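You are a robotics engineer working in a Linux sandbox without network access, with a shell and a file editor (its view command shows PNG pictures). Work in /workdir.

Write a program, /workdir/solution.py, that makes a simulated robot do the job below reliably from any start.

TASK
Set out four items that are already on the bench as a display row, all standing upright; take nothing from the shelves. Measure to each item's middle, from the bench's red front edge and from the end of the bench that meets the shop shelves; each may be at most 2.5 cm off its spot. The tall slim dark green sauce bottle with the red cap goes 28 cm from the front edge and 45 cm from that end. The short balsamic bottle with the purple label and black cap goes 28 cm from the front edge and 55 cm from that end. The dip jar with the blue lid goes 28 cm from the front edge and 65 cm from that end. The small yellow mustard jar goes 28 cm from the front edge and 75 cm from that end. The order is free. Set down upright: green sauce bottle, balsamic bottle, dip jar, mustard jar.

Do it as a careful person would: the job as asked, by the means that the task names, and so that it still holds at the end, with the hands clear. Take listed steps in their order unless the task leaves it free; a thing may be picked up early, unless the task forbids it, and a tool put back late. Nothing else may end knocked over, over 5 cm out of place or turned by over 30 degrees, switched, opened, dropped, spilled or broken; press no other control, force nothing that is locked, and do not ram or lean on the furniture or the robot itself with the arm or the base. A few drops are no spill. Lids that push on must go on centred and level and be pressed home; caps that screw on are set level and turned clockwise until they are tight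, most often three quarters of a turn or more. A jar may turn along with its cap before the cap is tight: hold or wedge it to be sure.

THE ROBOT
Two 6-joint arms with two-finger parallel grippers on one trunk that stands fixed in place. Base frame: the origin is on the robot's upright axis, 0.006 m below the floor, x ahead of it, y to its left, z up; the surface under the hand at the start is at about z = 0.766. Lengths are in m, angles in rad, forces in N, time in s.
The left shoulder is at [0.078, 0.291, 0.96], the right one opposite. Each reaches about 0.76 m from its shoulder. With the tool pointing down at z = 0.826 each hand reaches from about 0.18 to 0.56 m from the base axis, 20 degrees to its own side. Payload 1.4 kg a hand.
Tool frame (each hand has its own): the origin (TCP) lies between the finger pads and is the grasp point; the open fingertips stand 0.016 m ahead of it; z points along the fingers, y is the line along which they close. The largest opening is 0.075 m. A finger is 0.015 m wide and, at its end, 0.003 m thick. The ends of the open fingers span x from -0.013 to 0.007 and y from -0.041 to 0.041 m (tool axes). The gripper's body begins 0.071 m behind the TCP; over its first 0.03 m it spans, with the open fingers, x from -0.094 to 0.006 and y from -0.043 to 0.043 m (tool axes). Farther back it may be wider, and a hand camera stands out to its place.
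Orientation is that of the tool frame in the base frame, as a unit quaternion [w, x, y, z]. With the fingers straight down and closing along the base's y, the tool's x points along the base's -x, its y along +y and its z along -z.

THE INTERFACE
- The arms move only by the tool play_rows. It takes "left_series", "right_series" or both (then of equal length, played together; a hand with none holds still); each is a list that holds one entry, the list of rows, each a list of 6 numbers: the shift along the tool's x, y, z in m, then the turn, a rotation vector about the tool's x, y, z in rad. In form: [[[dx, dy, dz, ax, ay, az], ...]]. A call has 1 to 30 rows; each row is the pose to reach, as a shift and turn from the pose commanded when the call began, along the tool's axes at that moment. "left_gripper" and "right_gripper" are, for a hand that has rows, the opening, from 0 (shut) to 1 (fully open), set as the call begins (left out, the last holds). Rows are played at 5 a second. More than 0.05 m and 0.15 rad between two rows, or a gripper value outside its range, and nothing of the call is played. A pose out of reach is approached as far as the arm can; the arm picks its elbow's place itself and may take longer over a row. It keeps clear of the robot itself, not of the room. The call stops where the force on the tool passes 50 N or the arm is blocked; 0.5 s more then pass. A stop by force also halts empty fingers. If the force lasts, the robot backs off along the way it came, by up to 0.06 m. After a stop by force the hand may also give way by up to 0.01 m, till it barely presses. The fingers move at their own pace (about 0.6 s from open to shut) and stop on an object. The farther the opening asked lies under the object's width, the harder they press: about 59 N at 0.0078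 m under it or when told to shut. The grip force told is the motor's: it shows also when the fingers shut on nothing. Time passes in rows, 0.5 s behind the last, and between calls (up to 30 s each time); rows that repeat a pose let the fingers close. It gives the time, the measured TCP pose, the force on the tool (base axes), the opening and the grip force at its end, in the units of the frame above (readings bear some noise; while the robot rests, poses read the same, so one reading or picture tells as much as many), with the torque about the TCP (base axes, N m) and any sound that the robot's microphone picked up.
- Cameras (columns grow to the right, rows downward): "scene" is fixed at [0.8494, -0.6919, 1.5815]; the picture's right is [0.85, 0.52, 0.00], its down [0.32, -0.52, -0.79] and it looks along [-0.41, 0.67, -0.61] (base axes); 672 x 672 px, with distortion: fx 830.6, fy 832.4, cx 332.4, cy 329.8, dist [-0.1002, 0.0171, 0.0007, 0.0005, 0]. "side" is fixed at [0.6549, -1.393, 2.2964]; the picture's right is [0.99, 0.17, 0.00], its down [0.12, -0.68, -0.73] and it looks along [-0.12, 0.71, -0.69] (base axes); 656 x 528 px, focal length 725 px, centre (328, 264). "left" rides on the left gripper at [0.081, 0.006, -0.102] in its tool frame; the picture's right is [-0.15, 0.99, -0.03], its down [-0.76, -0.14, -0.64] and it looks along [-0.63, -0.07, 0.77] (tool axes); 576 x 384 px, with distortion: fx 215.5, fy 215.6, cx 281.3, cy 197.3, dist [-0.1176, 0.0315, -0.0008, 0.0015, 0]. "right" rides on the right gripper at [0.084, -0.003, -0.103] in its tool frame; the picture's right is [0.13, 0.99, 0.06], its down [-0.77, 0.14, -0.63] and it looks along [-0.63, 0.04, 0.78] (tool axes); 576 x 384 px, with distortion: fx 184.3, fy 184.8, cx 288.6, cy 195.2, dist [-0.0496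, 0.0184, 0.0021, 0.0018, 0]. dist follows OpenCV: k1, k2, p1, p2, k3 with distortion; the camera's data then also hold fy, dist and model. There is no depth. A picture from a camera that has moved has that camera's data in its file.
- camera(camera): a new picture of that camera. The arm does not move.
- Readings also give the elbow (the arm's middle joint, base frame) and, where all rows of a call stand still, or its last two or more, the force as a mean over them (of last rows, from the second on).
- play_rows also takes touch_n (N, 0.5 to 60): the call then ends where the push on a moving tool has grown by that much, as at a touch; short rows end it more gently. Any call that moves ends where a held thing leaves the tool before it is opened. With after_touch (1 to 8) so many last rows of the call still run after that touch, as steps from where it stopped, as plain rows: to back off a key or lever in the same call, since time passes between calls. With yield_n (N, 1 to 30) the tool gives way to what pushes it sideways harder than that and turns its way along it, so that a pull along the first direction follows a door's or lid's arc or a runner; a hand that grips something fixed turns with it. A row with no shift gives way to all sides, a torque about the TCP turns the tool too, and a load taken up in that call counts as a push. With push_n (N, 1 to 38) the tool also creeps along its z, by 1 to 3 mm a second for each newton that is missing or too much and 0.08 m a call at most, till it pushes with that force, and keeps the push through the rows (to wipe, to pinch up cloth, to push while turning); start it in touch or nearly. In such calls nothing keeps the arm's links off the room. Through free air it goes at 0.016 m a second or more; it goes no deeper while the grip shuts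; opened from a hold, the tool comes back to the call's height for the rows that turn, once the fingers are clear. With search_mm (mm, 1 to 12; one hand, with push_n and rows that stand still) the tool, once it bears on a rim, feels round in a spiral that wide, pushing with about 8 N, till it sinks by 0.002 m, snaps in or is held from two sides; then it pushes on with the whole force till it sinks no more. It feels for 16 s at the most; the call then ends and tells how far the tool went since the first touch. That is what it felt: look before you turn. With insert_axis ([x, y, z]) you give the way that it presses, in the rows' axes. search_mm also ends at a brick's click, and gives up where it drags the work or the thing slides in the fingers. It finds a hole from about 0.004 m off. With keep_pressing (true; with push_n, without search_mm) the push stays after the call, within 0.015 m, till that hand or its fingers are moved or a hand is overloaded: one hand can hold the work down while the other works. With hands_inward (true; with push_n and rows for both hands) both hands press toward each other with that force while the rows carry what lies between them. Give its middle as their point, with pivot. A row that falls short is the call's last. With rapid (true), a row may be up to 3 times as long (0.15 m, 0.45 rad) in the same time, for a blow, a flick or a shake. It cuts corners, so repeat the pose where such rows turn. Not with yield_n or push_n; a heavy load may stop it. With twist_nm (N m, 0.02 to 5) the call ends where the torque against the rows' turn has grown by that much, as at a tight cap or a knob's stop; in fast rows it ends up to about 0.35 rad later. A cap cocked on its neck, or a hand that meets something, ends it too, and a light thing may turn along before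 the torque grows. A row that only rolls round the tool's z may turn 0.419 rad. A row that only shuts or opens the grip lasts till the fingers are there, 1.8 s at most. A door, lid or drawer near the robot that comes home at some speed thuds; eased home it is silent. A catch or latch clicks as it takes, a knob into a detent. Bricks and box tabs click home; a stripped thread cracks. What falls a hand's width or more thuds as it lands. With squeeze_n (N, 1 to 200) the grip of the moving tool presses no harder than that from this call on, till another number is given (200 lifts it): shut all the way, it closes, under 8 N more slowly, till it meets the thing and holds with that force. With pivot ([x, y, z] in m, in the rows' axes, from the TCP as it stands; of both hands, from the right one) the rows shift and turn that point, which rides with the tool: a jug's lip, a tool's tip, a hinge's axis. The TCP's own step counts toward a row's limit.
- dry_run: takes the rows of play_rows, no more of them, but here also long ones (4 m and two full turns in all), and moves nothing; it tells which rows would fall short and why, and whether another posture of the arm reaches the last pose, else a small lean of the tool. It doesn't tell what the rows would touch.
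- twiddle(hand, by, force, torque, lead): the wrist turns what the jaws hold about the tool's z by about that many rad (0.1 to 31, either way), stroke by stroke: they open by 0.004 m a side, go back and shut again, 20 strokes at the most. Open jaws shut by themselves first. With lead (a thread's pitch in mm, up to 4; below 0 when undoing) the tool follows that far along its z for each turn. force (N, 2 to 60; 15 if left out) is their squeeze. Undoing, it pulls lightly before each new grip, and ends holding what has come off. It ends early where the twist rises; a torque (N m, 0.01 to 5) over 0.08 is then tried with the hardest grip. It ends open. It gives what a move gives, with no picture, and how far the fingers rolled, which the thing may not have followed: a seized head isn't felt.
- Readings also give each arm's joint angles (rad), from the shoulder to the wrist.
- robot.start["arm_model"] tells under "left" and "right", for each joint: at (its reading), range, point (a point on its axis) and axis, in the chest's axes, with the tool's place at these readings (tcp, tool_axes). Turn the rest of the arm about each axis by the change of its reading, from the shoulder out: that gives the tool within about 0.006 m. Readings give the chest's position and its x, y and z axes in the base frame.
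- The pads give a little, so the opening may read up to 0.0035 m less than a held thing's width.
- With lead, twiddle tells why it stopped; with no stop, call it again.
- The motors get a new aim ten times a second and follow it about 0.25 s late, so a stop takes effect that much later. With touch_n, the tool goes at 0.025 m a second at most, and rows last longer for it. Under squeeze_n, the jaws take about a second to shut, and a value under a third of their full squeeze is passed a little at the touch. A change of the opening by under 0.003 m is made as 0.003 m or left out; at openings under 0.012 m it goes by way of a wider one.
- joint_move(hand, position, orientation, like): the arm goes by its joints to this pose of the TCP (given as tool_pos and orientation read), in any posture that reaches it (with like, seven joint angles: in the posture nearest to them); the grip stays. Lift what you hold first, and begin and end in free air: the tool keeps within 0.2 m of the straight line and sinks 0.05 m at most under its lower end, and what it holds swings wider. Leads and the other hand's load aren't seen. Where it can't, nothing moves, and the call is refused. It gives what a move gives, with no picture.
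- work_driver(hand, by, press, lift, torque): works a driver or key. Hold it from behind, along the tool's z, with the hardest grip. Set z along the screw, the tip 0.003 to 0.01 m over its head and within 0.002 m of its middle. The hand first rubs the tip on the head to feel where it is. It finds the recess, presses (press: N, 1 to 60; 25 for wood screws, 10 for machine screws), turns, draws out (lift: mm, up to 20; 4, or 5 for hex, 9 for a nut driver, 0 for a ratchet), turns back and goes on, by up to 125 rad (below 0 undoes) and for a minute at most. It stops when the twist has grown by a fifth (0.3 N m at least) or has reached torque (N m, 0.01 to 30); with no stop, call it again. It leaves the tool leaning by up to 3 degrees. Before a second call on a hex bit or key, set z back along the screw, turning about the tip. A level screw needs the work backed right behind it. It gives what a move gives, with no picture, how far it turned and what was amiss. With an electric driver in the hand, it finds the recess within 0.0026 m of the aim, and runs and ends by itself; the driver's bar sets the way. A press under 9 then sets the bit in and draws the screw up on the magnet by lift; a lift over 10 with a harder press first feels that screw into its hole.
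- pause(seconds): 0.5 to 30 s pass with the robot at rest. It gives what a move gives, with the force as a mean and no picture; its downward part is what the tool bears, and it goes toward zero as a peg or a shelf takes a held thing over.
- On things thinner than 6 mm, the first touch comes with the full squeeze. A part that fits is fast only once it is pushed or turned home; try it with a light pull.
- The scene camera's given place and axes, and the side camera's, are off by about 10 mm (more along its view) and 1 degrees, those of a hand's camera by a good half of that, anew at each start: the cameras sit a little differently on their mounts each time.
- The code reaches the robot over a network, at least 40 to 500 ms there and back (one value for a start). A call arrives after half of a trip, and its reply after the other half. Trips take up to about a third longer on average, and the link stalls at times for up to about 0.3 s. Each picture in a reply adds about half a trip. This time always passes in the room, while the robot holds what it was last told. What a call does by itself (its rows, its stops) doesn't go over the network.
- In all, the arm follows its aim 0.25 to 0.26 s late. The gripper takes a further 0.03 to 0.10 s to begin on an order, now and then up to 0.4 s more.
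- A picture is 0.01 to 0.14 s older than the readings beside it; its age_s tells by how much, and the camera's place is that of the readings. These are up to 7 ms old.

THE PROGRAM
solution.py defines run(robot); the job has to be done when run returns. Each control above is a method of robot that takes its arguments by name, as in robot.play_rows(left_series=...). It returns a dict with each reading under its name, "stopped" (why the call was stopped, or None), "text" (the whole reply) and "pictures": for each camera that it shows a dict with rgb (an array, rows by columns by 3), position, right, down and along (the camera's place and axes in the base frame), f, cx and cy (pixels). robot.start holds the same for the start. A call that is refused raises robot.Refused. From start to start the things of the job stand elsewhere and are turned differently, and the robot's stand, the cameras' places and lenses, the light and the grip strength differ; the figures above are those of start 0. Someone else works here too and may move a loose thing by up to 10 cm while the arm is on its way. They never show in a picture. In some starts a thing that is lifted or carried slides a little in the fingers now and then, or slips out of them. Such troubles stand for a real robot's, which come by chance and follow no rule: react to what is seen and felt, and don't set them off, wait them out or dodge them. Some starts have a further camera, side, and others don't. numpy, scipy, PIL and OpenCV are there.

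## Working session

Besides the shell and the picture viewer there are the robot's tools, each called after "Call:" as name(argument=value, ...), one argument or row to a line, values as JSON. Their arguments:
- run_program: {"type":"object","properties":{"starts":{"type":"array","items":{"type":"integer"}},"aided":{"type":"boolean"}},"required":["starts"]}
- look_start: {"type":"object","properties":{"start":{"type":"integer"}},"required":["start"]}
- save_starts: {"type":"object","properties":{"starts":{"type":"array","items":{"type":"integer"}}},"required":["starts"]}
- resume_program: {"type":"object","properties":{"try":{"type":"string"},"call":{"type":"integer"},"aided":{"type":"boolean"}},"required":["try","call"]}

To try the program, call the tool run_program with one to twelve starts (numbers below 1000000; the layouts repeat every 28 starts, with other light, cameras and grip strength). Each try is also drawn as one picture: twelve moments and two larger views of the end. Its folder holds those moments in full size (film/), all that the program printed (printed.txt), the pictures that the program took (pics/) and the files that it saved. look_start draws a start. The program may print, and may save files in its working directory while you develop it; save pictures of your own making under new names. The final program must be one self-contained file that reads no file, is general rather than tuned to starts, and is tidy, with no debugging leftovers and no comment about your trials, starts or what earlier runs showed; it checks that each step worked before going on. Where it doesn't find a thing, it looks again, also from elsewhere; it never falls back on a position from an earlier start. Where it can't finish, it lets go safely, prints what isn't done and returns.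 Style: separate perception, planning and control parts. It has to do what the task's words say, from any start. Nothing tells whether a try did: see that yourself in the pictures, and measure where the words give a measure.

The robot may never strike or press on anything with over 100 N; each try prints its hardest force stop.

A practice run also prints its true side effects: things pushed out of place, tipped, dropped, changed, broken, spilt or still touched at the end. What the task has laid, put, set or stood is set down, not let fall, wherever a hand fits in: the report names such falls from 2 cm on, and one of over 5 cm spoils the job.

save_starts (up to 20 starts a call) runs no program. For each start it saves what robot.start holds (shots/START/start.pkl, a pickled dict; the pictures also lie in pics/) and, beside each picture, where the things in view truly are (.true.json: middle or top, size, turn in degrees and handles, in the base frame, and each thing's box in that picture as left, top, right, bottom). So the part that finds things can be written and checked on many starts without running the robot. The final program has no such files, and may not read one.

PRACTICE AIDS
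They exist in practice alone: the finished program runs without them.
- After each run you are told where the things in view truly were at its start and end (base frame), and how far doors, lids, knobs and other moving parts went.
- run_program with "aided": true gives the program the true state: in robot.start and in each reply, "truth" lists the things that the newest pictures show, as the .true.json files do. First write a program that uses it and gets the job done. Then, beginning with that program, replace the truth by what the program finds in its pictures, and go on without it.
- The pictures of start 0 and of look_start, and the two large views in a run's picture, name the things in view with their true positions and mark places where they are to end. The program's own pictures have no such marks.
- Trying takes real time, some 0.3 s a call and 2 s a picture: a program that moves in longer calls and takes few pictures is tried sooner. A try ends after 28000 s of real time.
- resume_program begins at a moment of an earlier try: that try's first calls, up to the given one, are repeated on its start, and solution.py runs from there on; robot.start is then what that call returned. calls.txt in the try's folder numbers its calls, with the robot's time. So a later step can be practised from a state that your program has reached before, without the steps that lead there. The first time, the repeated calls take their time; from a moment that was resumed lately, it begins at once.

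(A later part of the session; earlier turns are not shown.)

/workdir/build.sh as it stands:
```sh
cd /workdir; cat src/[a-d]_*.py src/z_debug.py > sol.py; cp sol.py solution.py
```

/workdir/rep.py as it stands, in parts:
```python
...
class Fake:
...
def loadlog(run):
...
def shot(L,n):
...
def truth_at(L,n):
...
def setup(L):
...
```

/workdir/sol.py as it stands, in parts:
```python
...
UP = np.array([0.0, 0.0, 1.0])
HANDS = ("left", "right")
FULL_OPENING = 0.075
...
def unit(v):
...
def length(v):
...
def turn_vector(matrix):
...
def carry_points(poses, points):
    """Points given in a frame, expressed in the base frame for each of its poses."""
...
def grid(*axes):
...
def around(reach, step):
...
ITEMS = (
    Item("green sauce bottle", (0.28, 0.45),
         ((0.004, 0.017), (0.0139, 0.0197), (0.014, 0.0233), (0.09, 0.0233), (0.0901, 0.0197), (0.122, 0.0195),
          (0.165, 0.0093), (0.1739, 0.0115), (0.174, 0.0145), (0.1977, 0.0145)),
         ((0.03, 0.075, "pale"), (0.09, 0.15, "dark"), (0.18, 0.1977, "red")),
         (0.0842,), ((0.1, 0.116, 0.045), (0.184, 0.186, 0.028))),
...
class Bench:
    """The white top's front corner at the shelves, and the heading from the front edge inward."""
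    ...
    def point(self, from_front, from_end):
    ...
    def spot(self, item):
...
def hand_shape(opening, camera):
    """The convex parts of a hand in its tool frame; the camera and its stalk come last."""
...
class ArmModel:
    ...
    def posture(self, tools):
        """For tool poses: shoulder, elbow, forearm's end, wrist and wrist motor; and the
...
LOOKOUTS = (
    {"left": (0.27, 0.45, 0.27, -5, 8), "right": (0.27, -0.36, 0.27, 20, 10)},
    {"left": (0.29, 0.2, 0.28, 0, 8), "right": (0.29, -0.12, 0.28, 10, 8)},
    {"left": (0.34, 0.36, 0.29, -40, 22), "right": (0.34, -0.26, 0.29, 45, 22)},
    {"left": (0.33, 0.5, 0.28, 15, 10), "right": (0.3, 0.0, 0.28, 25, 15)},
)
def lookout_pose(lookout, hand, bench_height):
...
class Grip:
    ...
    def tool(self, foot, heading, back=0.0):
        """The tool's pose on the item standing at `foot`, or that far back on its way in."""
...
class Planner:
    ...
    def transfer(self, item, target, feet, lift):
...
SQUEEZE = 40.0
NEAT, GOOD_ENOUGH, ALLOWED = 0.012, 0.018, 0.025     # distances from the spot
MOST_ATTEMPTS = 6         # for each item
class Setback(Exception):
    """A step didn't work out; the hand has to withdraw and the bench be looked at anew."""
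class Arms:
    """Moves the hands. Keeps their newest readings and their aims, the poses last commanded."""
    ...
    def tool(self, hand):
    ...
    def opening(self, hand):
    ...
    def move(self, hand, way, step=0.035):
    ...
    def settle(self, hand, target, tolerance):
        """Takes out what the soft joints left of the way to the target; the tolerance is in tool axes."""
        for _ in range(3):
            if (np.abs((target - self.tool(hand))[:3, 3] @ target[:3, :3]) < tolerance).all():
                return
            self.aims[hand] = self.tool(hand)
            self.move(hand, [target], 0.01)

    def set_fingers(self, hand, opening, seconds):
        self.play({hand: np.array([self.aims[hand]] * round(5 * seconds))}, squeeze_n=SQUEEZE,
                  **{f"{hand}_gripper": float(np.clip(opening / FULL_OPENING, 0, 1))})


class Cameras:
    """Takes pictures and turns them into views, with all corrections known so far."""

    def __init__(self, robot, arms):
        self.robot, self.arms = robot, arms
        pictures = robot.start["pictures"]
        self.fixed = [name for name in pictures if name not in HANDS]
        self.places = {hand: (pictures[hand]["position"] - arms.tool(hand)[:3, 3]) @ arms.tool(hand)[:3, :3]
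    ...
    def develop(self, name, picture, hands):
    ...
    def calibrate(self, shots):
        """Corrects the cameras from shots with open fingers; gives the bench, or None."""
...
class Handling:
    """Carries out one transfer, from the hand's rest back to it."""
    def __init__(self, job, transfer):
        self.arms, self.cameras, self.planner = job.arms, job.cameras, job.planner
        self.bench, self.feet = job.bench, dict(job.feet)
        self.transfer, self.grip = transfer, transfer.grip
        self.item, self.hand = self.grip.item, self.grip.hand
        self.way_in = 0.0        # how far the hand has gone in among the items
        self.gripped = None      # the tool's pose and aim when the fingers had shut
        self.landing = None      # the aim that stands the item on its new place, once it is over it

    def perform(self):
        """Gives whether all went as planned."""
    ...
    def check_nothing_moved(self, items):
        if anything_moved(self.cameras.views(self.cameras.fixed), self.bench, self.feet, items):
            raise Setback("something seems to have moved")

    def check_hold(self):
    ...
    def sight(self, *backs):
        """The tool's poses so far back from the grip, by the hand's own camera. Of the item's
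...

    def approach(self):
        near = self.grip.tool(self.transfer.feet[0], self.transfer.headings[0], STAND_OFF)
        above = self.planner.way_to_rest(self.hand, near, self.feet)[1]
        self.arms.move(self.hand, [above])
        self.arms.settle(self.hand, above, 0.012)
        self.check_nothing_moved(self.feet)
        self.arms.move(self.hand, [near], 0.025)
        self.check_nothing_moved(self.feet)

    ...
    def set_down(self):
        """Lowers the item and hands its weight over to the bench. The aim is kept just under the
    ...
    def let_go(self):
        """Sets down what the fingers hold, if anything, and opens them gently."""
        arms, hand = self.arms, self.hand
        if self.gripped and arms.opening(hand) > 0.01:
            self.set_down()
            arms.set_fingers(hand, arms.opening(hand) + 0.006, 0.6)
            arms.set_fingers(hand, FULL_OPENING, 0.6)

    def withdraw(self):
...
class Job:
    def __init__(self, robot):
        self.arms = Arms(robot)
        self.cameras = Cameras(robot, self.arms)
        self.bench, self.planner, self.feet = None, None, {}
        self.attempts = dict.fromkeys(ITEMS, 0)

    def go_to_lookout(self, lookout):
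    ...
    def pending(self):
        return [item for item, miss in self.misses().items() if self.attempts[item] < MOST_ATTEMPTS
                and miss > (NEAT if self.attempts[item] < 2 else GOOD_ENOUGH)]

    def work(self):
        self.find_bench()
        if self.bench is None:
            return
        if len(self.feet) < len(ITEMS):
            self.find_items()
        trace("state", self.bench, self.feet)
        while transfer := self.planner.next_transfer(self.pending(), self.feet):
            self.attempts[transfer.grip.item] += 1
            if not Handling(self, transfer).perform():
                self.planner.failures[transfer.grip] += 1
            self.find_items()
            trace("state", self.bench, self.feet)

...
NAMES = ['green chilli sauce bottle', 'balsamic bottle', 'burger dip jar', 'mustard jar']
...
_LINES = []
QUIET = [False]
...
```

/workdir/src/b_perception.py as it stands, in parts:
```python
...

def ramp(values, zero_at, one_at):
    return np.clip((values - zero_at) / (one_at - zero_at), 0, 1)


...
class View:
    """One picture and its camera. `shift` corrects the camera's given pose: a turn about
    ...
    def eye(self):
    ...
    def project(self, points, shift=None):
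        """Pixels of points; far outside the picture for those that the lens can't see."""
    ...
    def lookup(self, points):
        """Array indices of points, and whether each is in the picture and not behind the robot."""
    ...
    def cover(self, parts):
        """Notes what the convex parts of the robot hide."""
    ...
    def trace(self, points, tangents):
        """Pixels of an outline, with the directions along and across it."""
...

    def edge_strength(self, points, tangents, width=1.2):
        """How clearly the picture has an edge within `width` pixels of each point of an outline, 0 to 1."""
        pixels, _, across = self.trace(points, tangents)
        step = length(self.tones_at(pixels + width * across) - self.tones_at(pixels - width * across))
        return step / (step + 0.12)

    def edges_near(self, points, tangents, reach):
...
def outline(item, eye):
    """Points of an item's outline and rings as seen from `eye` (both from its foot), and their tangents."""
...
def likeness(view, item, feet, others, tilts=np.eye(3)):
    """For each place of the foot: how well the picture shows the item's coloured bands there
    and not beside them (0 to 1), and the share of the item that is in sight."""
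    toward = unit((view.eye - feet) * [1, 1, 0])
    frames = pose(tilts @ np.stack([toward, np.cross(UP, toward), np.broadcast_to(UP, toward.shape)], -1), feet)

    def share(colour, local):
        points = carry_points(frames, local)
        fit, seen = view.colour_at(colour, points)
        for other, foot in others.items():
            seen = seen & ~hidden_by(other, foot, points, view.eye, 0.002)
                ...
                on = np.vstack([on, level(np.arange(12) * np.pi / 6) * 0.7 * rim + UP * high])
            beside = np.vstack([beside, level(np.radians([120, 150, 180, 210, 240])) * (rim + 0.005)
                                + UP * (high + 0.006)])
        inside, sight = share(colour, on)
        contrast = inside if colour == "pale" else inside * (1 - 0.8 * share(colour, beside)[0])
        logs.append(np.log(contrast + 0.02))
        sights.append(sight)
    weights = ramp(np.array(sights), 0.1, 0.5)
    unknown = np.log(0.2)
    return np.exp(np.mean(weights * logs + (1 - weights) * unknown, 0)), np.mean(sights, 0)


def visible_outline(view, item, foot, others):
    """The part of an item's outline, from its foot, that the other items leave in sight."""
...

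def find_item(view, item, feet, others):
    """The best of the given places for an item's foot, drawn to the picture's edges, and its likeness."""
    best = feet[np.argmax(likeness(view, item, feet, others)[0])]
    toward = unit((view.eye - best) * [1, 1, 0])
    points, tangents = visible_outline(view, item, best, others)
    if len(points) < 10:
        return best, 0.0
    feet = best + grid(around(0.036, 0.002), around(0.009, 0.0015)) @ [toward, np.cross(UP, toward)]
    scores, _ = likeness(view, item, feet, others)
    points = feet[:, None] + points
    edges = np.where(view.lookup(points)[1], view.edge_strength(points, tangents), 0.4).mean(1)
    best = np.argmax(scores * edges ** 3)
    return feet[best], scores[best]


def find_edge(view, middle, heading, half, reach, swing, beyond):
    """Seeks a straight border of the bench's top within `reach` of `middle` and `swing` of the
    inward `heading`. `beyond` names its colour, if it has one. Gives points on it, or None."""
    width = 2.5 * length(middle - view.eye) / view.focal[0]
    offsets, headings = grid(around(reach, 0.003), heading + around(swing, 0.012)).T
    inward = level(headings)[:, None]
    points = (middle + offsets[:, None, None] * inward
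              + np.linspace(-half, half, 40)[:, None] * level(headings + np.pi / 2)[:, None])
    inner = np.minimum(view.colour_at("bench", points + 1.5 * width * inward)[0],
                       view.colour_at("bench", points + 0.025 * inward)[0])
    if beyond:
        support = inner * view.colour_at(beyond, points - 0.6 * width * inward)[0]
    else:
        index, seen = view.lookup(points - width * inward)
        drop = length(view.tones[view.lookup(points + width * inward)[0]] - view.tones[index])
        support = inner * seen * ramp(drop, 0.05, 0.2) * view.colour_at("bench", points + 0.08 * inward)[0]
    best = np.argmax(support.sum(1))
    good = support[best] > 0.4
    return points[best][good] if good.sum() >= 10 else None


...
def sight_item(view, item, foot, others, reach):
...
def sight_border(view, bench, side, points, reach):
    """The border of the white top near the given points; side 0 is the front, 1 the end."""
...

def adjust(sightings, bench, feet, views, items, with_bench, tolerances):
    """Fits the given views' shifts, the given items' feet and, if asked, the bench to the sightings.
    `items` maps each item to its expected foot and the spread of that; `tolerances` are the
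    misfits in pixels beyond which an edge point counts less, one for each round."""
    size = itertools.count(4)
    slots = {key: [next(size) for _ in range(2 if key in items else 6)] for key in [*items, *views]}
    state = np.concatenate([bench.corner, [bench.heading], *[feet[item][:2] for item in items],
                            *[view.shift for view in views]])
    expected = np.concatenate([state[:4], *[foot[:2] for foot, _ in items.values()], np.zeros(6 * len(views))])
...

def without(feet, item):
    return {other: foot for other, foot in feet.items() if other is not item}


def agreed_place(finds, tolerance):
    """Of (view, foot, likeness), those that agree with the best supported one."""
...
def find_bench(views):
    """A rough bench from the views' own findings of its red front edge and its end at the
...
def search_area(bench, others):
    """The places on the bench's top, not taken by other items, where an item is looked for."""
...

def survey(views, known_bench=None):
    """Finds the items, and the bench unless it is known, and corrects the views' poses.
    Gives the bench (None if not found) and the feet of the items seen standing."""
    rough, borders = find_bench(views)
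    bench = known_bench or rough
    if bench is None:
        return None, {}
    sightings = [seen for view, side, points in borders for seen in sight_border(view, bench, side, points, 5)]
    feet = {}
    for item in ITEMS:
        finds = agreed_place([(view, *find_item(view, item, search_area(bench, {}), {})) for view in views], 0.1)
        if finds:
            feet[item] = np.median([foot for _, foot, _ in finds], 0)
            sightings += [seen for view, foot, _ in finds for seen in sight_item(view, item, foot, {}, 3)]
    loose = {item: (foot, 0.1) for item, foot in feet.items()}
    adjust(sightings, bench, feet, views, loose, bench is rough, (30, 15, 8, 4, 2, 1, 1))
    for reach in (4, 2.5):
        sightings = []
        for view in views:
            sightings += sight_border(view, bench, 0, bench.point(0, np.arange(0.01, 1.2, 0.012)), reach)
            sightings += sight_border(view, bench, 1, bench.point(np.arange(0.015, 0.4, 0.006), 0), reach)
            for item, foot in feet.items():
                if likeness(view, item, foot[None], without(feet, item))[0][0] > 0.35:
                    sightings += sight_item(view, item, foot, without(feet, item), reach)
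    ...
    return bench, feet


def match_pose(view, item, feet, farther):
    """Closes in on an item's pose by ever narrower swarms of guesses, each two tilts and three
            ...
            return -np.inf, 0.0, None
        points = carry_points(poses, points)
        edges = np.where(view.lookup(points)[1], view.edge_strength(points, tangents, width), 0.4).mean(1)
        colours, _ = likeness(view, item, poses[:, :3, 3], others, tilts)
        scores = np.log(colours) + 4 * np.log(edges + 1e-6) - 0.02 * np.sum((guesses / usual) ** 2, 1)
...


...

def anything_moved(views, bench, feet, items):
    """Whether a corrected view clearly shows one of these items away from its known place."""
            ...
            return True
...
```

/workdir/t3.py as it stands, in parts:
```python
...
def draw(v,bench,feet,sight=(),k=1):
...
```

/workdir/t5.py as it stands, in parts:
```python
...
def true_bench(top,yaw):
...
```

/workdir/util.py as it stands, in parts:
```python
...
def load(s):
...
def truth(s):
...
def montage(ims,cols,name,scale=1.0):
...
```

```bash
cd /workdir && cp -r src src_v10 && python - <<'E'
p='src/b_perception.py'; s=open(p).read()
def rep(old,new):
    global s
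    assert s.count(old)==1,old
    s=s.replace(old,new)
a=s.index('def survey('); b=s.index('def match_pose(')
s=s[:a]+'''def evidence(views, item, feet, others):
    """How much corrected views speak for the item at each place; one that can't see the place adds 0."""
    return sum(np.log(np.maximum(likeness(view, item, feet, others)[0] / UNSEEN, 0.5)) for view in views)


def locate(views, bench, item, others):
    """The place where corrected views together show an item best, and the evidence for it."""
    places = search_area(bench, others)
    likely = places[np.argsort(-evidence(views, item, places, others))[:6]]
    places = (likely[:, None] + grid(around(0.009, 0.003), around(0.009, 0.003), [0])).reshape(-1, 3)
    scores = evidence(views, item, places, others)
    near_best = length(places - places[np.argmax(scores)]) < 0.02
    return np.average(places, 0, near_best * np.exp(10 * (scores - scores.max()))), scores.max()


def align(views, known_bench):
    """Corrects the views' poses roughly, by what each finds on its own. Gives bench and feet."""
    rough, borders = find_bench(views)
    bench = known_bench or rough
    if bench is None:
        return None, {}
    sightings = [seen for view, side, points in borders for seen in sight_border(view, bench, side, points, 5)]
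    feet = {}
    for item in ITEMS:
        finds = agreed_place([(view, *find_item(view, item, search_area(bench, {}), {})) for view in views], 0.1)
        if finds:
            feet[item] = np.median([foot for _, foot, _ in finds], 0)
            sightings += [seen for view, foot, _ in finds for seen in sight_item(view, item, foot, {}, 3)]
    adjust(sightings, bench, feet, views, known_bench is None, (30, 15, 8, 4, 2, 1, 1))
    return bench, feet


def survey(views, known_bench=None):
    """Finds the items, and the bench unless it is known, and corrects the views' poses.
    Gives the bench (None if not found) and the feet of the items seen standing."""
    bench, feet = align(views, known_bench)
    if bench is None:
        return None, {}
    for item in ITEMS:
        feet[item], score = locate(views, bench, item, without(feet, item))
        trace("   locate", item.name, feet[item], score)
        if score < CLEAR_EVIDENCE:
            del feet[item]
    for reach in (4, 2.5):
        sightings = []
        for view in views:
            sightings += sight_border(view, bench, 0, bench.point(0, np.arange(0.01, 1.2, 0.012)), reach)
            sightings += sight_border(view, bench, 1, bench.point(np.arange(0.015, 0.4, 0.006), 0), reach)
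            for item, foot in feet.items():
                if likeness(view, item, foot[None], without(feet, item))[0][0] > 0.35:
                    sightings += sight_item(view, item, foot, without(feet, item), reach)
        survey.last = sightings, adjust(sightings, bench, feet, views, known_bench is None, (1.5, 1, 0.7, 0.7))
    return bench, feet


'''+s[b:]
a=s.index('def adjust('); b=s.index('def without(')
s=s[:a]+'''def adjust(sightings, bench, feet, views, with_bench, tolerances):
    """Fits the views' shifts, the items' feet and, if asked, the bench to the sightings. The
    tolerances, one for each round, are the misfits in pixels beyond which an edge point counts less."""
    size = itertools.count(4)
    slots = {key: [next(size) for _ in range(2 if key in feet else 6)] for key in [*feet, *views]}
    state = np.concatenate([bench.corner, [bench.heading], *[foot[:2] for foot in feet.values()],
                            *[view.shift for view in views]])
    expected = np.where(np.arange(len(state)) < 4 + 2 * len(feet), state, 0.0)
    spread = np.concatenate([[0.3, 0.3, 0.05, 0.5] if with_bench else [1e-7] * 4,
                             [0.1] * 2 * len(feet), *[view.spread for view in views]])

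    def misfit(seen, x):
        if seen.item is None:
            points = Bench(x[:3], x[3]).point(*seen.points.T)
        else:
            points = seen.points + [*x[slots[seen.item]], x[2]]
        return np.sum((seen.view.project(points, x[slots[seen.view]]) - seen.pixels) * seen.across, -1)

    for tolerance in tolerances:
        normal, pull = np.diag(spread ** -2.0), (expected - state) / spread ** 2
        for seen in sightings:
            columns = [0, 1, 2, 3] + slots.get(seen.item, []) + slots[seen.view]
            off = misfit(seen, state)
            slopes = np.array([misfit(seen, state + 1e-6 * nudge) - off
                               for nudge in np.eye(len(state))[columns]]) / 1e-6
            weights = (np.abs(off) < 200) * min(2, 40 / len(off)) / (1 + (off / tolerance) ** 2)
            normal[np.ix_(columns, columns)] += slopes * weights @ slopes.T
            pull[columns] -= slopes * weights @ off
        state = state + np.linalg.solve(normal, pull)
    if with_bench:
        bench.corner, bench.heading = state[:3], state[3]
    for item in feet:
        feet[item] = np.append(state[slots[item]], state[2])
    for view in views:
        view.shift = state[slots[view]]


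'''+s[b:]
a=s.index('def anything_moved(')
s=s[:a]+'''def new_place(views, bench, item, feet):
    """Where corrected views clearly show an item, if that is away from its known place; else None."""
    foot, others = feet[item], without(feet, item)
    place, score = locate(views, bench, item, others)
    across = max(abs((place - foot) @ unit(np.cross(UP, view.eye - foot))) for view in views)
    away = length(place - foot) > 0.035 or across > 0.012
    clear = score > max(CLEAR_EVIDENCE, evidence(views, item, foot[None], others)[0] + 0.3)
    trace("   new place?", item.name, 1000 * (place - foot), score, evidence(views, item, foot[None], others)[0], "moved?" if away and clear else "")
    return place if away and clear else None
'''
rep('''    unknown = np.log(0.2)
    return np.exp(np.mean(weights * logs + (1 - weights) * unknown, 0)), np.mean(sights, 0)''',
'''    return np.exp(np.mean(weights * logs + (1 - weights) * np.log(UNSEEN), 0))''')
rep('''and not beside them (0 to 1), and the share of the item that is in sight."""''','''and not beside them, from 0 to 1."""''')
s=s.replace('likeness(view, item, feet, others)[0]','likeness(view, item, feet, others)').replace('scores, _ = likeness','scores = likeness').replace('colours, _ = likeness','colours = likeness').replace('without(feet, item))[0][0] > 0.35','without(feet, item))[0] > 0.35')
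rep('''def ramp(''','''UNSEEN = 0.2              # the likeness of a place that is out of sight
CLEAR_EVIDENCE = 0.8      # as much as one view with a fair likeness gives


def ramp(''')
open(p,'w').write(s)

p='src/d_control.py'; s=open(p).read()
rep('''            if (np.abs((target - self.tool(hand))[:3, 3] @ target[:3, :3]) < tolerance).all():
                return
            self.aims[hand] = self.tool(hand)
            self.move(hand, [target], 0.01)
''','''            off = np.linalg.inv(target) @ self.tool(hand)
            if (np.abs(off[:3, 3]) < tolerance).all() and length(turn_vector(off[:3, :3])) < 0.04:
                return
            self.aims[hand] = self.tool(hand)
            self.move(hand, [target], 0.01)
            if length((target - self.tool(hand))[:3, 3]) > 0.018:
                raise Setback(f"the {hand} hand is held up")
''')
rep('''        if anything_moved(self.cameras.views(self.cameras.fixed), self.bench, self.feet, items):
            raise Setback("something seems to have moved")
''','''        """A place that has been looked into once doesn't count again."""
        views = self.cameras.views(self.cameras.fixed)
        for item in items:
            place = new_place(views, self.bench, item, self.feet)
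            if place is not None and all(length(place - earlier) > 0.015 for earlier in self.suspected[item]):
                self.suspected[item].append(place)
                raise Setback(f"the {item.name} seems to have been moved")
''')
rep('''        self.bench, self.feet = job.bench, dict(job.feet)
''','''        self.bench, self.feet, self.suspected = job.bench, dict(job.feet), job.suspected
''')
rep('''        if self.gripped and arms.opening(hand) > 0.01:
            self.set_down()
            arms.set_fingers(hand, arms.opening(hand) + 0.006, 0.6)
            arms.set_fingers(hand, FULL_OPENING, 0.6)
''','''        if self.gripped and arms.opening(hand) > 0.01:
            self.set_down()
            arms.set_fingers(hand, arms.opening(hand) + 0.006, 0.6)
        arms.open_fingers(hand)
''')
rep('''                  **{f"{hand}_gripper": float(np.clip(opening / FULL_OPENING, 0, 1))})
''','''                  **{f"{hand}_gripper": float(np.clip(opening / FULL_OPENING, 0, 1))})

    def open_fingers(self, hand):
        """Gives whether they are fully open."""
        for _ in range(4):
            if self.opening(hand) > FULL_OPENING - 0.002:
                return True
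            self.set_fingers(hand, FULL_OPENING, 0.6)
        return False
''')
rep('''    def approach(self):
''','''    def approach(self):
        if not self.arms.open_fingers(self.hand):
            raise Setback(f"the {self.hand} hand doesn't open")
''')
rep('''        self.attempts = dict.fromkeys(ITEMS, 0)
''','''        self.attempts, self.placings = Counter(), Counter()
        self.suspected = {item: [] for item in ITEMS}
''')
rep('NEAT if self.attempts[item] < 2','NEAT if self.placings[item] < 2')
rep('''            if not Handling(self, transfer).perform():
                self.planner''','''            if Handling(self, transfer).perform():
                self.placings[transfer.grip.item] += 1
            else:
                self.planner''')
rep('0.012, 0.018, 0.025','0.012, 0.017, 0.025')
open(p,'w').write(s)
E
sh build.sh; grep -n "likeness(" sol.py
cat > t13.py <<'E'
# replay all surveys and all moved-checks of logged runs
from rep import *
from t5 import true_bench
QUIET[0]=True
noside='noside' in sys.argv
for f in sorted(glob.glob('runs/'+sys.argv[1]+'/log.pkl')):
    run=f.split('/')[1]; L=loadlog(run); t0=time.time()
    groups=[]; 
    for n,e in enumerate(L):
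        if e[0]=='camera':
            if L[n-1][0]!='camera': groups.append([])
            if not(noside and e[1]['camera']=='side'): groups[-1].append(n)
    rb=Fake(L[0][2]); cams=Cameras(rb,Arms(rb))
    def errs(feet,n):
        T=truth_at(L,n); return np.array([1000*(feet[it][:2]-T[a]['centre'][:2]) if it in feet else [999,999] for it,a in zip(ITEMS,NAMES)])
    sol._LINES.clear()
    bench,feet=cams.calibrate([shot(L,n) for n in groups[0]+groups[1]])
    e0=errs(feet,groups[1][-1]); off=np.median(e0,0); worst=[length(e0-off).max()]; held=None
    for g in groups[2:]:
        names=[L[n][1]['camera'] for n in g]
        if names[:2]==['left','right']:
            feet=survey([cams.develop(*shot(L,n)) for n in g],bench)[1]
            worst.append(length(errs(feet,g[-1])-off).max())
        elif 'scene' in names and 'moved' in sys.argv:
            views=[cams.develop(*shot(L,n)) for n in g if L[n][1]['camera'] not in HANDS]
            for it in feet:
                if new_place(views,bench,it,feet) is not None: print('   ALARM',g,sol._LINES[-1])
    sc=[float(l.split()[-1]) for l in sol._LINES if 'locate' in l]
    print(run,off.round(),'worst',np.round(worst).astype(int),'least evidence %.2f'%min(sc),'%.0fs'%(time.time()-t0),flush=True)
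E
(timeout 570 python t13.py '010*' moved > o1.txt 2>&1 &) ; timeout 570 python t13.py '009*' noside moved > o2.txt 2>&1; sleep 5; cat o1.txt o2.txt
```

```text
410:def likeness(view, item, feet, others, tilts=np.eye(3)):
454:    best = feet[np.argmax(likeness(view, item, feet, others))]
460:    scores = likeness(view, item, feet, others)
638:    return sum(np.log(np.maximum(likeness(view, item, feet, others) / UNSEEN, 0.5)) for view in views)
685:                if likeness(view, item, foot[None], without(feet, item))[0] > 0.35:
709:        colours = likeness(view, item, poses[:, :3, 3], others, tilts)
   ALARM [43]    new place? balsamic bottle [ 17.612 -45.923   0.   ] 1.120 0.351 moved?
   ALARM [86, 87]    new place? balsamic bottle [15.203 11.605  0.   ] 0.841 0.431 moved?
   ALARM [92]    new place? green sauce bottle [ -27.256 -239.39     0.   ] 0.925 0.345 moved?
010_start22 [ 3. -1.] worst [2 2 2 2 3 2] least evidence 2.30 28s
010_start23 [ 3. -1.] worst [2 2 2 2 2] least evidence 2.40 25s
010_start24 [ 2. -2.] worst [1 1 1 1 1] least evidence 2.21 23s
   ALARM [62]    new place? balsamic bottle [20.308 29.391 -0.   ] 0.879 0.415 moved?
010_start25 [ 1. -2.] worst [1 2 2 2 1 1 1 1 1 1] least evidence 1.60 43s
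010_start26 [ 2. -1.] worst [ 2  2  2  2  2  2  2  2  2  2 14  2  2  2  2  2  2  2  2  2] least evidence 1.90 78s
   ALARM [69, 70]    new place? mustard jar [233.557 -78.214  -0.   ] 0.916 0.301 moved?
   ALARM [124]    new place? mustard jar [233.464 -78.334  -0.   ] 0.927 0.197 moved?
010_start27 [1. 0.] worst [ 1  1  1  1  1  9 11] least evidence 2.04 32s
   ALARM [41]    new place? balsamic bottle [ 1.236 25.163 -0.   ] 1.158 0.618 moved?
010_start28 [ 2. -0.] worst [1 1 2 3 3] least evidence 2.39 25s
009_start14 [1. 0.] worst [2 2 2 1 7] least evidence 2.76 23s
   ALARM [41]    new place? mustard jar [-147.831  -17.272   -0.   ] 1.488 0.408 moved?
   ALARM [44, 46]    new place? mustard jar [-147.868  -17.131   -0.   ] 1.490 0.389 moved?
   ALARM [52]    new place? mustard jar [-147.915  -16.959   -0.   ] 1.481 0.422 moved?
009_start15 [ 2. -2.] worst [  1 143  25  18  24   4] least evidence 1.25 29s
   ALARM [48]    new place? balsamic bottle [ 3.342 35.781 -0.   ] 1.261 0.618 moved?
009_start16 [ 3. -2.] worst [1 1 1 2 2 2 2 2 2 5 2] least evidence 1.89 43s
009_start17 [ 2. -0.] worst [1 1 1 7 8 8] least evidence 2.32 29s
   ALARM [81]    new place? balsamic bottle [ 24.835 -18.887   0.   ] 1.245 0.490 moved?
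   ALARM [112]    new place? balsamic bottle [ 21.15  -16.526   0.   ] 1.199 0.582 moved?
009_start18 [2. 1.] worst [ 2 13 20 12  2  3 15] least evidence 1.52 35s
009_start19 [1. 2.] worst [ 1  1 17 17 17 12 22 15] least evidence 1.02 41s
009_start20 [ 3. -1.] worst [1 1 1 1 1] least evidence 2.38 25s
009_start21 [0. 3.] worst [1 3 2 2 5 7 7] least evidence 2.54 35s
```

```bash
cd /workdir && cat > t12.py <<'E'
from rep import *
QUIET[0]=True
ims=[]
for a in sys.argv[1:]:
    run,k=a.split(':')[:2]; noside=a.count(':')>1
    L=loadlog(run); cams,bench,feet=setup(L)
    st=[n for n,e in enumerate(L) if e[0]=='camera' and e[1]['camera']=='left' and L[n+1][0]=='camera'][int(k)+1]
    ns=[n for n in range(st,st+4) if n<len(L) and L[n][0]=='camera' and not(noside and L[n][1]['camera']=='side')]
    views=[cams.develop(*shot(L,n)) for n in ns]
    T=truth_at(L,ns[-1]); sol._LINES.clear()
    b,feet=survey(views,bench); print(a,[v.shift for v in views[:2]]); print('\n'.join(sol._LINES))
    for it,nm in zip(ITEMS,NAMES):
        tf=np.array([*T[nm]['centre'][:2],bench.corner[2]])+[.002,0,0]
        print(nm,tf,feet.get(it),np.array([likeness(v,it,tf[None],without(feet,it))[0] for v in views]))
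    ims+=[draw(v,bench,feet,survey.last[0],2)[y:y+600,x:x+800] for v,(x,y) in zip(views,((0,150),(352,150),(350,480)))]
montage(ims,3,'pics/a.png',0.75)
E
python t12.py 009_start15:1:n 009_start19:2:n 009_start18:2:n
```

```text
009_start15:1:n [array([-0.024,  0.021, -0.004,  0.002, -0.006, -0.   ]), array([ 0.022, -0.033, -0.031,  0.002, -0.002,  0.001])]
   locate green sauce bottle [0.415 0.151 0.751] 4.652
   locate balsamic bottle [0.409 0.247 0.751] 4.100
   locate dip jar [ 0.449 -0.122  0.751] 2.573
   locate mustard jar [ 0.702 -0.017  0.751] 1.331
green chilli sauce bottle [0.414 0.154 0.751] [0.414 0.152 0.751] [0.975 0.942 0.967]
balsamic bottle [0.408 0.25  0.751] [0.408 0.249 0.751] [0.798 0.691 0.913]
burger dip jar [ 0.45  -0.12   0.751] [ 0.45  -0.123  0.751] [0.658 0.224 0.625]
mustard jar [ 0.568 -0.05   0.751] [ 0.707 -0.013  0.751] [0.174 0.2   0.765]
009_start19:2:n [array([-0.028,  0.033, -0.035, -0.002, -0.003,  0.001]), array([-0.032,  0.039,  0.024, -0.003,  0.001,  0.   ])]
   locate green sauce bottle [0.547 0.214 0.761] 1.858
   locate balsamic bottle [0.532 0.115 0.761] 1.134
   locate dip jar [ 0.381 -0.165  0.761] 3.023
   locate mustard jar [ 0.353 -0.044  0.761] 4.094
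green chilli sauce bottle [0.548 0.205 0.761] [0.546 0.208 0.761] [0.257 0.2   0.89 ]
balsamic bottle [0.53  0.129 0.761] [0.53  0.115 0.761] [0.2   0.2   0.509]
burger dip jar [ 0.383 -0.165  0.761] [ 0.381 -0.163  0.761] [0.783 0.305 0.556]
mustard jar [ 0.356 -0.049  0.761] [ 0.354 -0.047  0.761] [0.732 0.825 0.732]
009_start18:2:n [array([-0.007,  0.044, -0.105, -0.001, -0.001, -0.   ]), array([-0.036,  0.016,  0.037, -0.003, -0.   ,  0.   ])]
   locate green sauce bottle [0.542 0.224 0.76 ] 1.659
   locate balsamic bottle [0.389 0.174 0.76 ] 4.122
   locate dip jar [ 0.465 -0.199  0.76 ] 3.395
   locate mustard jar [ 0.534 -0.11   0.76 ] 3.525
green chilli sauce bottle [0.549 0.201 0.76 ] [0.545 0.222 0.76 ] [0.2  0.2  0.99]
balsamic bottle [0.391 0.172 0.76 ] [0.39  0.176 0.76 ] [0.889 0.582 0.738]
burger dip jar [ 0.467 -0.203  0.76 ] [ 0.467 -0.202  0.76 ] [0.658 0.652 0.564]
mustard jar [ 0.536 -0.115  0.76 ] [ 0.535 -0.114  0.76 ] [0.962 0.304 0.527]
```

View /workdir/pics/a.png

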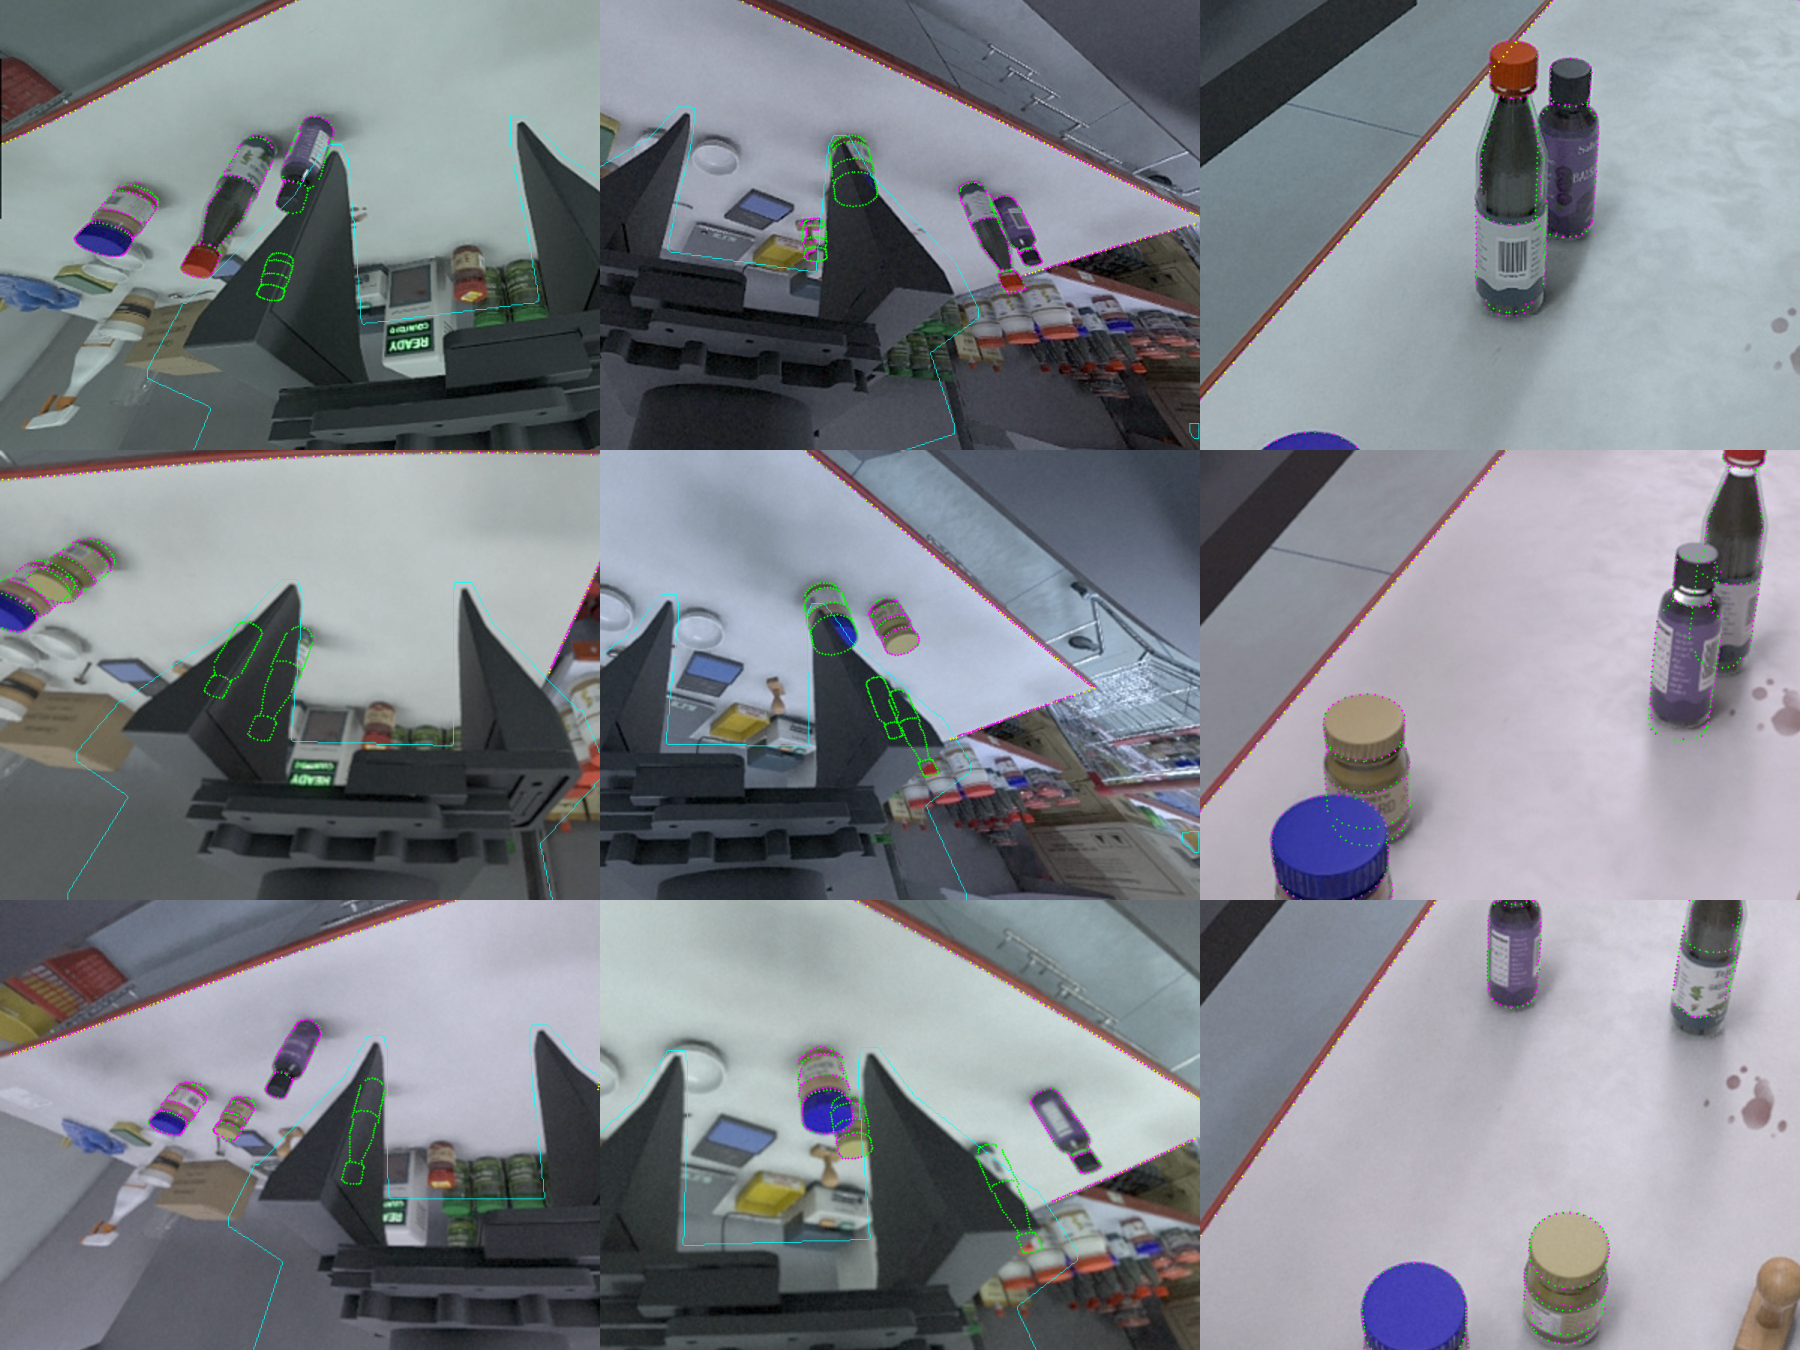

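```bash
cd /workdir && cat > t14.py <<'E'
from rep import *
from t5 import true_bench
QUIET[0]=True
cases=[]
for s in range(0,28,2):
    d=load(s); T=truth(s); b=T.get('stocking bench')
    if not b: continue
    B=true_bench(b['top'],b['yaw']); z=b['top'][2]
    rb=Fake(d); arms=Arms(rb); cams=Cameras(rb,arms)
    cases.append((d,B,arms,cams,[np.array([*T[n]['centre'][:2],z]) for n in NAMES]))
def rate(h,lk):
    out=[]
    for d,B,arms,cams,ft in cases:
        tool=lookout_pose({h:lk},h,B.corner[2]); M=tool@np.linalg.inv(arms.tool(h)); p=dict(d['pictures'][h])
        p['position']=carry_points(M,np.array([p['position']]))[0]
        for k in ('right','down','along'): p[k]=M[:3,:3]@p[k]
        v=View(p); v.cover([carry_points(tool,q) for q in hand_shape(.075,cams.places[h])[:-2]])
        def vis(feet):
            F=dict(zip(ITEMS,feet)); r=[]
            for it,f in F.items():
                P=outline(it,v.eye-f)[0]; Q=visible_outline(v,it,f,without(F,it))[0]
                r.append(v.lookup(Q+f)[1].sum()/len(P))
            return r
        out.append([*vis([B.spot(i) for i in ITEMS]),*vis(ft),v.lookup(B.point(0,np.arange(0,1.2,.01)))[1].mean(),v.lookup(B.point(np.arange(0,.4,.01),0))[1].mean(),arms.models[h].posture(tool)[1]])
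    return np.mean(out,0)
for h,xy,hs in (('left',(.27,.45),(-50,-35,-20,-5,10)),('right',(.27,-.36),(5,20,35,50))):
    for lk in LOOKOUTS: print(h,lk[h],rate(h,lk[h]).round(2))
    for hd in hs:
        for lean in (8,18,28,38):
            print(h,hd,lean,rate(h,(*xy,.27,hd,lean)).round(2))
E
python t14.py
```

```text
left (0.27, 0.45, 0.27, -5, 8) [0.26 0.78 0.99 0.8  0.94 0.99 0.56 0.48 0.61 0.87 0.1 ]
left (0.29, 0.2, 0.28, 0, 8) [0.94 0.78 0.56 0.92 0.93 0.99 0.97 0.86 0.67 0.86 0.08]
left (0.34, 0.36, 0.29, -40, 22) [1.   0.93 0.66 0.26 0.86 1.   0.52 0.38 0.7  0.12 0.14]
left (0.33, 0.5, 0.28, 15, 10) [0.98 0.86 0.54 0.13 0.18 0.84 0.   0.04 0.16 0.91 0.06]
left -50 8 [0.93 1.   0.87 0.57 0.32 0.85 0.04 0.15 0.55 0.53 0.01]
left -50 18 [ 1.    1.    0.87  0.58  0.39  0.89  0.08  0.16  0.76  0.35 -0.03]
left -50 28 [ 1.    1.    0.87  0.57  0.55  0.96  0.24  0.22  0.81  0.19 -0.15]
left -50 38 [ 1.    1.    0.88  0.62  0.77  1.    0.47  0.33  0.76  0.03 -0.25]
left -35 8 [0.91 0.72 0.22 0.   0.27 0.61 0.26 0.12 0.92 0.76 0.04]
left -35 18 [0.97 0.7  0.24 0.06 0.57 0.82 0.48 0.29 0.86 0.61 0.08]
left -35 28 [0.97 0.77 0.43 0.36 0.81 0.96 0.64 0.4  0.8  0.45 0.09]
left -35 38 [0.98 0.91 0.85 0.67 0.95 1.   0.66 0.42 0.75 0.29 0.  ]
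left -20 8 [0.47 0.07 0.25 0.41 0.88 0.8  0.69 0.46 0.86 0.89 0.07]
left -20 18 [0.52 0.34 0.68 0.71 0.97 0.93 0.72 0.49 0.78 0.79 0.16]
left -20 28 [0.67 0.76 0.97 0.77 0.98 1.   0.74 0.5  0.65 0.65 0.23]
left -20 38 [0.83 0.98 0.99 0.77 0.98 1.   0.75 0.5  0.51 0.51 0.28]
left -5 8 [0.26 0.78 0.99 0.8  0.94 0.99 0.56 0.48 0.61 0.87 0.1 ]
left -5 18 [0.56 0.99 0.99 0.81 0.92 1.   0.53 0.47 0.48 0.88 0.22]
left -5 28 [0.83 1.   0.99 0.83 0.88 1.   0.48 0.44 0.26 0.81 0.34]
left -5 38 [0.97 1.   0.99 0.83 0.81 0.99 0.41 0.43 0.09 0.68 0.45]
left 10 8 [0.88 1.   0.96 0.63 0.69 1.   0.16 0.31 0.48 0.76 0.12]
left 10 18 [0.99 1.   0.93 0.59 0.61 1.   0.08 0.21 0.34 0.86 0.27]
left 10 28 [1.   1.   0.88 0.51 0.48 0.99 0.01 0.12 0.14 0.92 0.42]
left 10 38 [1.   1.   0.75 0.44 0.31 0.87 0.   0.04 0.03 0.82 0.57]
right (0.27, -0.36, 0.27, 20, 10) [0.45 0.24 0.07 0.35 0.99 0.7  0.67 0.87 0.84 0.86 0.12]
right (0.29, -0.12, 0.28, 10, 8) [0.46 0.2  0.85 0.99 0.95 0.88 0.96 0.98 0.67 0.74 0.06]
right (0.34, -0.26, 0.29, 45, 22) [0.17 0.67 0.99 1.   0.78 0.6  1.   0.97 0.73 0.58 0.22]
right (0.3, 0.0, 0.28, 25, 15) [0.79 1.   0.89 0.99 0.96 0.89 0.82 1.   0.57 0.89 0.08]
right 5 8 [0.96 0.97 0.94 0.51 0.85 0.43 0.87 0.99 0.59 0.26 0.11]
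right 5 18 [0.98 0.98 1.   0.95 0.82 0.39 0.97 0.99 0.45 0.26 0.24]
right 5 28 [0.99 1.   1.   1.   0.76 0.31 1.   0.99 0.25 0.23 0.38]
right 5 38 [0.99 1.   1.   1.   0.67 0.23 1.   0.99 0.07 0.18 0.51]
right 20 8 [0.37 0.14 0.02 0.35 0.99 0.7  0.64 0.84 0.85 0.85 0.09]
right 20 18 [0.76 0.65 0.45 0.41 0.99 0.72 0.86 0.96 0.78 0.86 0.2 ]
right 20 28 [0.99 0.96 0.91 0.82 0.99 0.73 0.97 0.98 0.67 0.85 0.31]
right 20 38 [0.99 0.96 1.   1.   0.99 0.74 1.   0.98 0.5  0.81 0.4 ]
right 35 8 [0.   0.02 0.61 1.   0.22 0.29 0.86 0.22 0.94 0.47 0.07]
right 35 18 [0.   0.02 0.59 1.   0.64 0.6  0.95 0.55 0.9  0.69 0.15]
right 35 28 [0.23 0.15 0.63 1.   0.92 0.68 1.   0.9  0.83 0.97 0.21]
right 35 38 [0.69 0.61 0.92 1.   0.99 0.68 1.   0.95 0.77 1.   0.26]
right 50 8 [0.37 0.68 0.98 1.   0.06 0.   1.   0.75 0.49 0.   0.04]
right 50 18 [0.82 0.85 0.97 1.   0.06 0.   1.   0.73 0.84 0.06 0.08]
right 50 28 [0.83 0.85 0.96 1.   0.26 0.2  1.   0.83 0.84 0.36 0.09]
right 50 38 [0.81 0.85 0.96 1.   0.64 0.55 1.   0.9  0.79 0.72 0.04]
```

```bash
cd /workdir && python - <<'E'
p='src/b_perception.py'; s=open(p).read()
def rep(old,new):
    global s
    assert s.count(old)==1,old
    s=s.replace(old,new)
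a=s.index('def evidence('); b=s.index('def align(')
s=s[:a]+'''def evidence(views, item, feet, others, with_outline=True):
    """How much corrected views speak for the item at each place; one that can't see the place adds 0."""
    total = 0
    for view in views:
        odds = likeness(view, item, feet, others) / UNSEEN
        if with_outline:
            odds *= (edge_match(view, item, feet, others, 1.8) / CHANCE_EDGES) ** 3
        total += np.log(np.maximum(odds, 0.5))
    return total


def locate(views, bench, item, others):
    """The place where corrected views together show an item best, and the evidence for it."""
    places = search_area(bench, others)
    finds = []
    for likely in places[np.argsort(-evidence(views, item, places, others, with_outline=False))[:10]]:
        feet = likely + grid(around(0.009, 0.003), around(0.009, 0.003), [0])
        finds += zip(feet, evidence(views, item, feet, others))
    return max(finds, key=lambda find: find[1])


'''+s[b:]
a=s.index('def find_item('); b=s.index('def find_edge(')
s=s[:a]+'''def edge_match(view, item, feet, others, width):
    """For places of the foot that lie close together: how clearly the picture has the item's outline."""
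    points, tangents = visible_outline(view, item, feet.mean(0), others)
    if len(points) < 10:
        return np.full(len(feet), CHANCE_EDGES)
    return view.edge_strength(feet[:, None] + points, tangents, width).mean(1)


def find_item(view, item, feet):
    """The best of the given places for an item's foot, drawn to the picture's edges, and its likeness."""
    best = feet[np.argmax(likeness(view, item, feet, {}))]
    toward = unit((view.eye - best) * [1, 1, 0])
    feet = best + grid(around(0.036, 0.002), around(0.009, 0.0015)) @ [toward, np.cross(UP, toward)]
    scores = likeness(view, item, feet, {})
    best = np.argmax(scores * edge_match(view, item, feet, {}, 1.2) ** 3)
    return feet[best], scores[best]


'''+s[b:]
rep('find_item(view, item, search_area(bench, {}), {})','find_item(view, item, search_area(bench, {}))')
rep('''    def edge_strength(self, points, tangents, width=1.2):''','''    def edge_strength(self, points, tangents, width):''')
rep('''        return step / (step + 0.12)
''','''        return np.where(self.lookup(points)[1], step / (step + 0.12), CHANCE_EDGES)
''')
rep('''        points = carry_points(poses, points)
        edges = np.where(view.lookup(points)[1], view.edge_strength(points, tangents, width), 0.4).mean(1)
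''','''        edges = view.edge_strength(carry_points(poses, points), tangents, width).mean(1)
''')
rep('''CLEAR_EVIDENCE = 0.8 ''','''CHANCE_EDGES = 0.4        # the strength of edges that are out of sight
CLEAR_EVIDENCE = 0.8 ''')
open(p,'w').write(s)
E
sh build.sh
(timeout 570 python t13.py '010*' moved > o1.txt 2>&1 &) ; timeout 570 python t13.py '009*' noside moved > o2.txt 2>&1; sleep 5; cat o1.txt o2.txt
```

```text
   ALARM [43]    new place? balsamic bottle [  9.255 -46.409   0.   ] 1.741 1.428 moved?
   ALARM [86, 87]    new place? balsamic bottle [17.515 10.624  0.   ] 1.500 1.063 moved?
010_start22 [ 3. -1.] worst [2 2 2 2 2 2] least evidence 5.93 33s
010_start23 [ 3. -1.] worst [2 2 2 3 3] least evidence 5.44 27s
010_start24 [ 2. -2.] worst [1 1 1 2 2] least evidence 4.67 28s
010_start25 [ 1. -2.] worst [1 2 2 2 1 1 1 1 1 1] least evidence 3.71 51s
010_start26 [ 2. -1.] worst [2 2 2 2 2 2 2 2 2 2 2 2 2 2 2 2 2 2 2 2] least evidence 4.37 91s
010_start27 [1. 0.] worst [1 1 1 1 1 1 1] least evidence 4.38 41s
010_start28 [ 2. -0.] worst [1 1 2 2 2] least evidence 5.42 32s
009_start14 [1. 0.] worst [2 2 2 1 2] least evidence 5.99 28s
009_start15 [ 2. -2.] worst [1 1 1 1 1 2] least evidence 2.32 32s
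009_start16 [ 3. -2.] worst [1 1 1 2 2 2 2 2 2 2 2] least evidence 5.15 52s
009_start17 [ 2. -0.] worst [1 1 1 1 2 2] least evidence 5.22 32s
   ALARM [52]    new place? balsamic bottle [ 39.125 -62.503   0.   ] 0.982 -0.147 moved?
009_start18 [2. 1.] worst [2 2 2 2 2 2 2] least evidence 3.27 40s
009_start19 [1. 2.] worst [1 1 5 6 6 2 3 2] least evidence 2.28 46s
009_start20 [ 3. -1.] worst [1 1 1 1 1] least evidence 5.78 30s
009_start21 [0. 3.] worst [1 1 2 2 2 1 1] least evidence 4.91 43s
```

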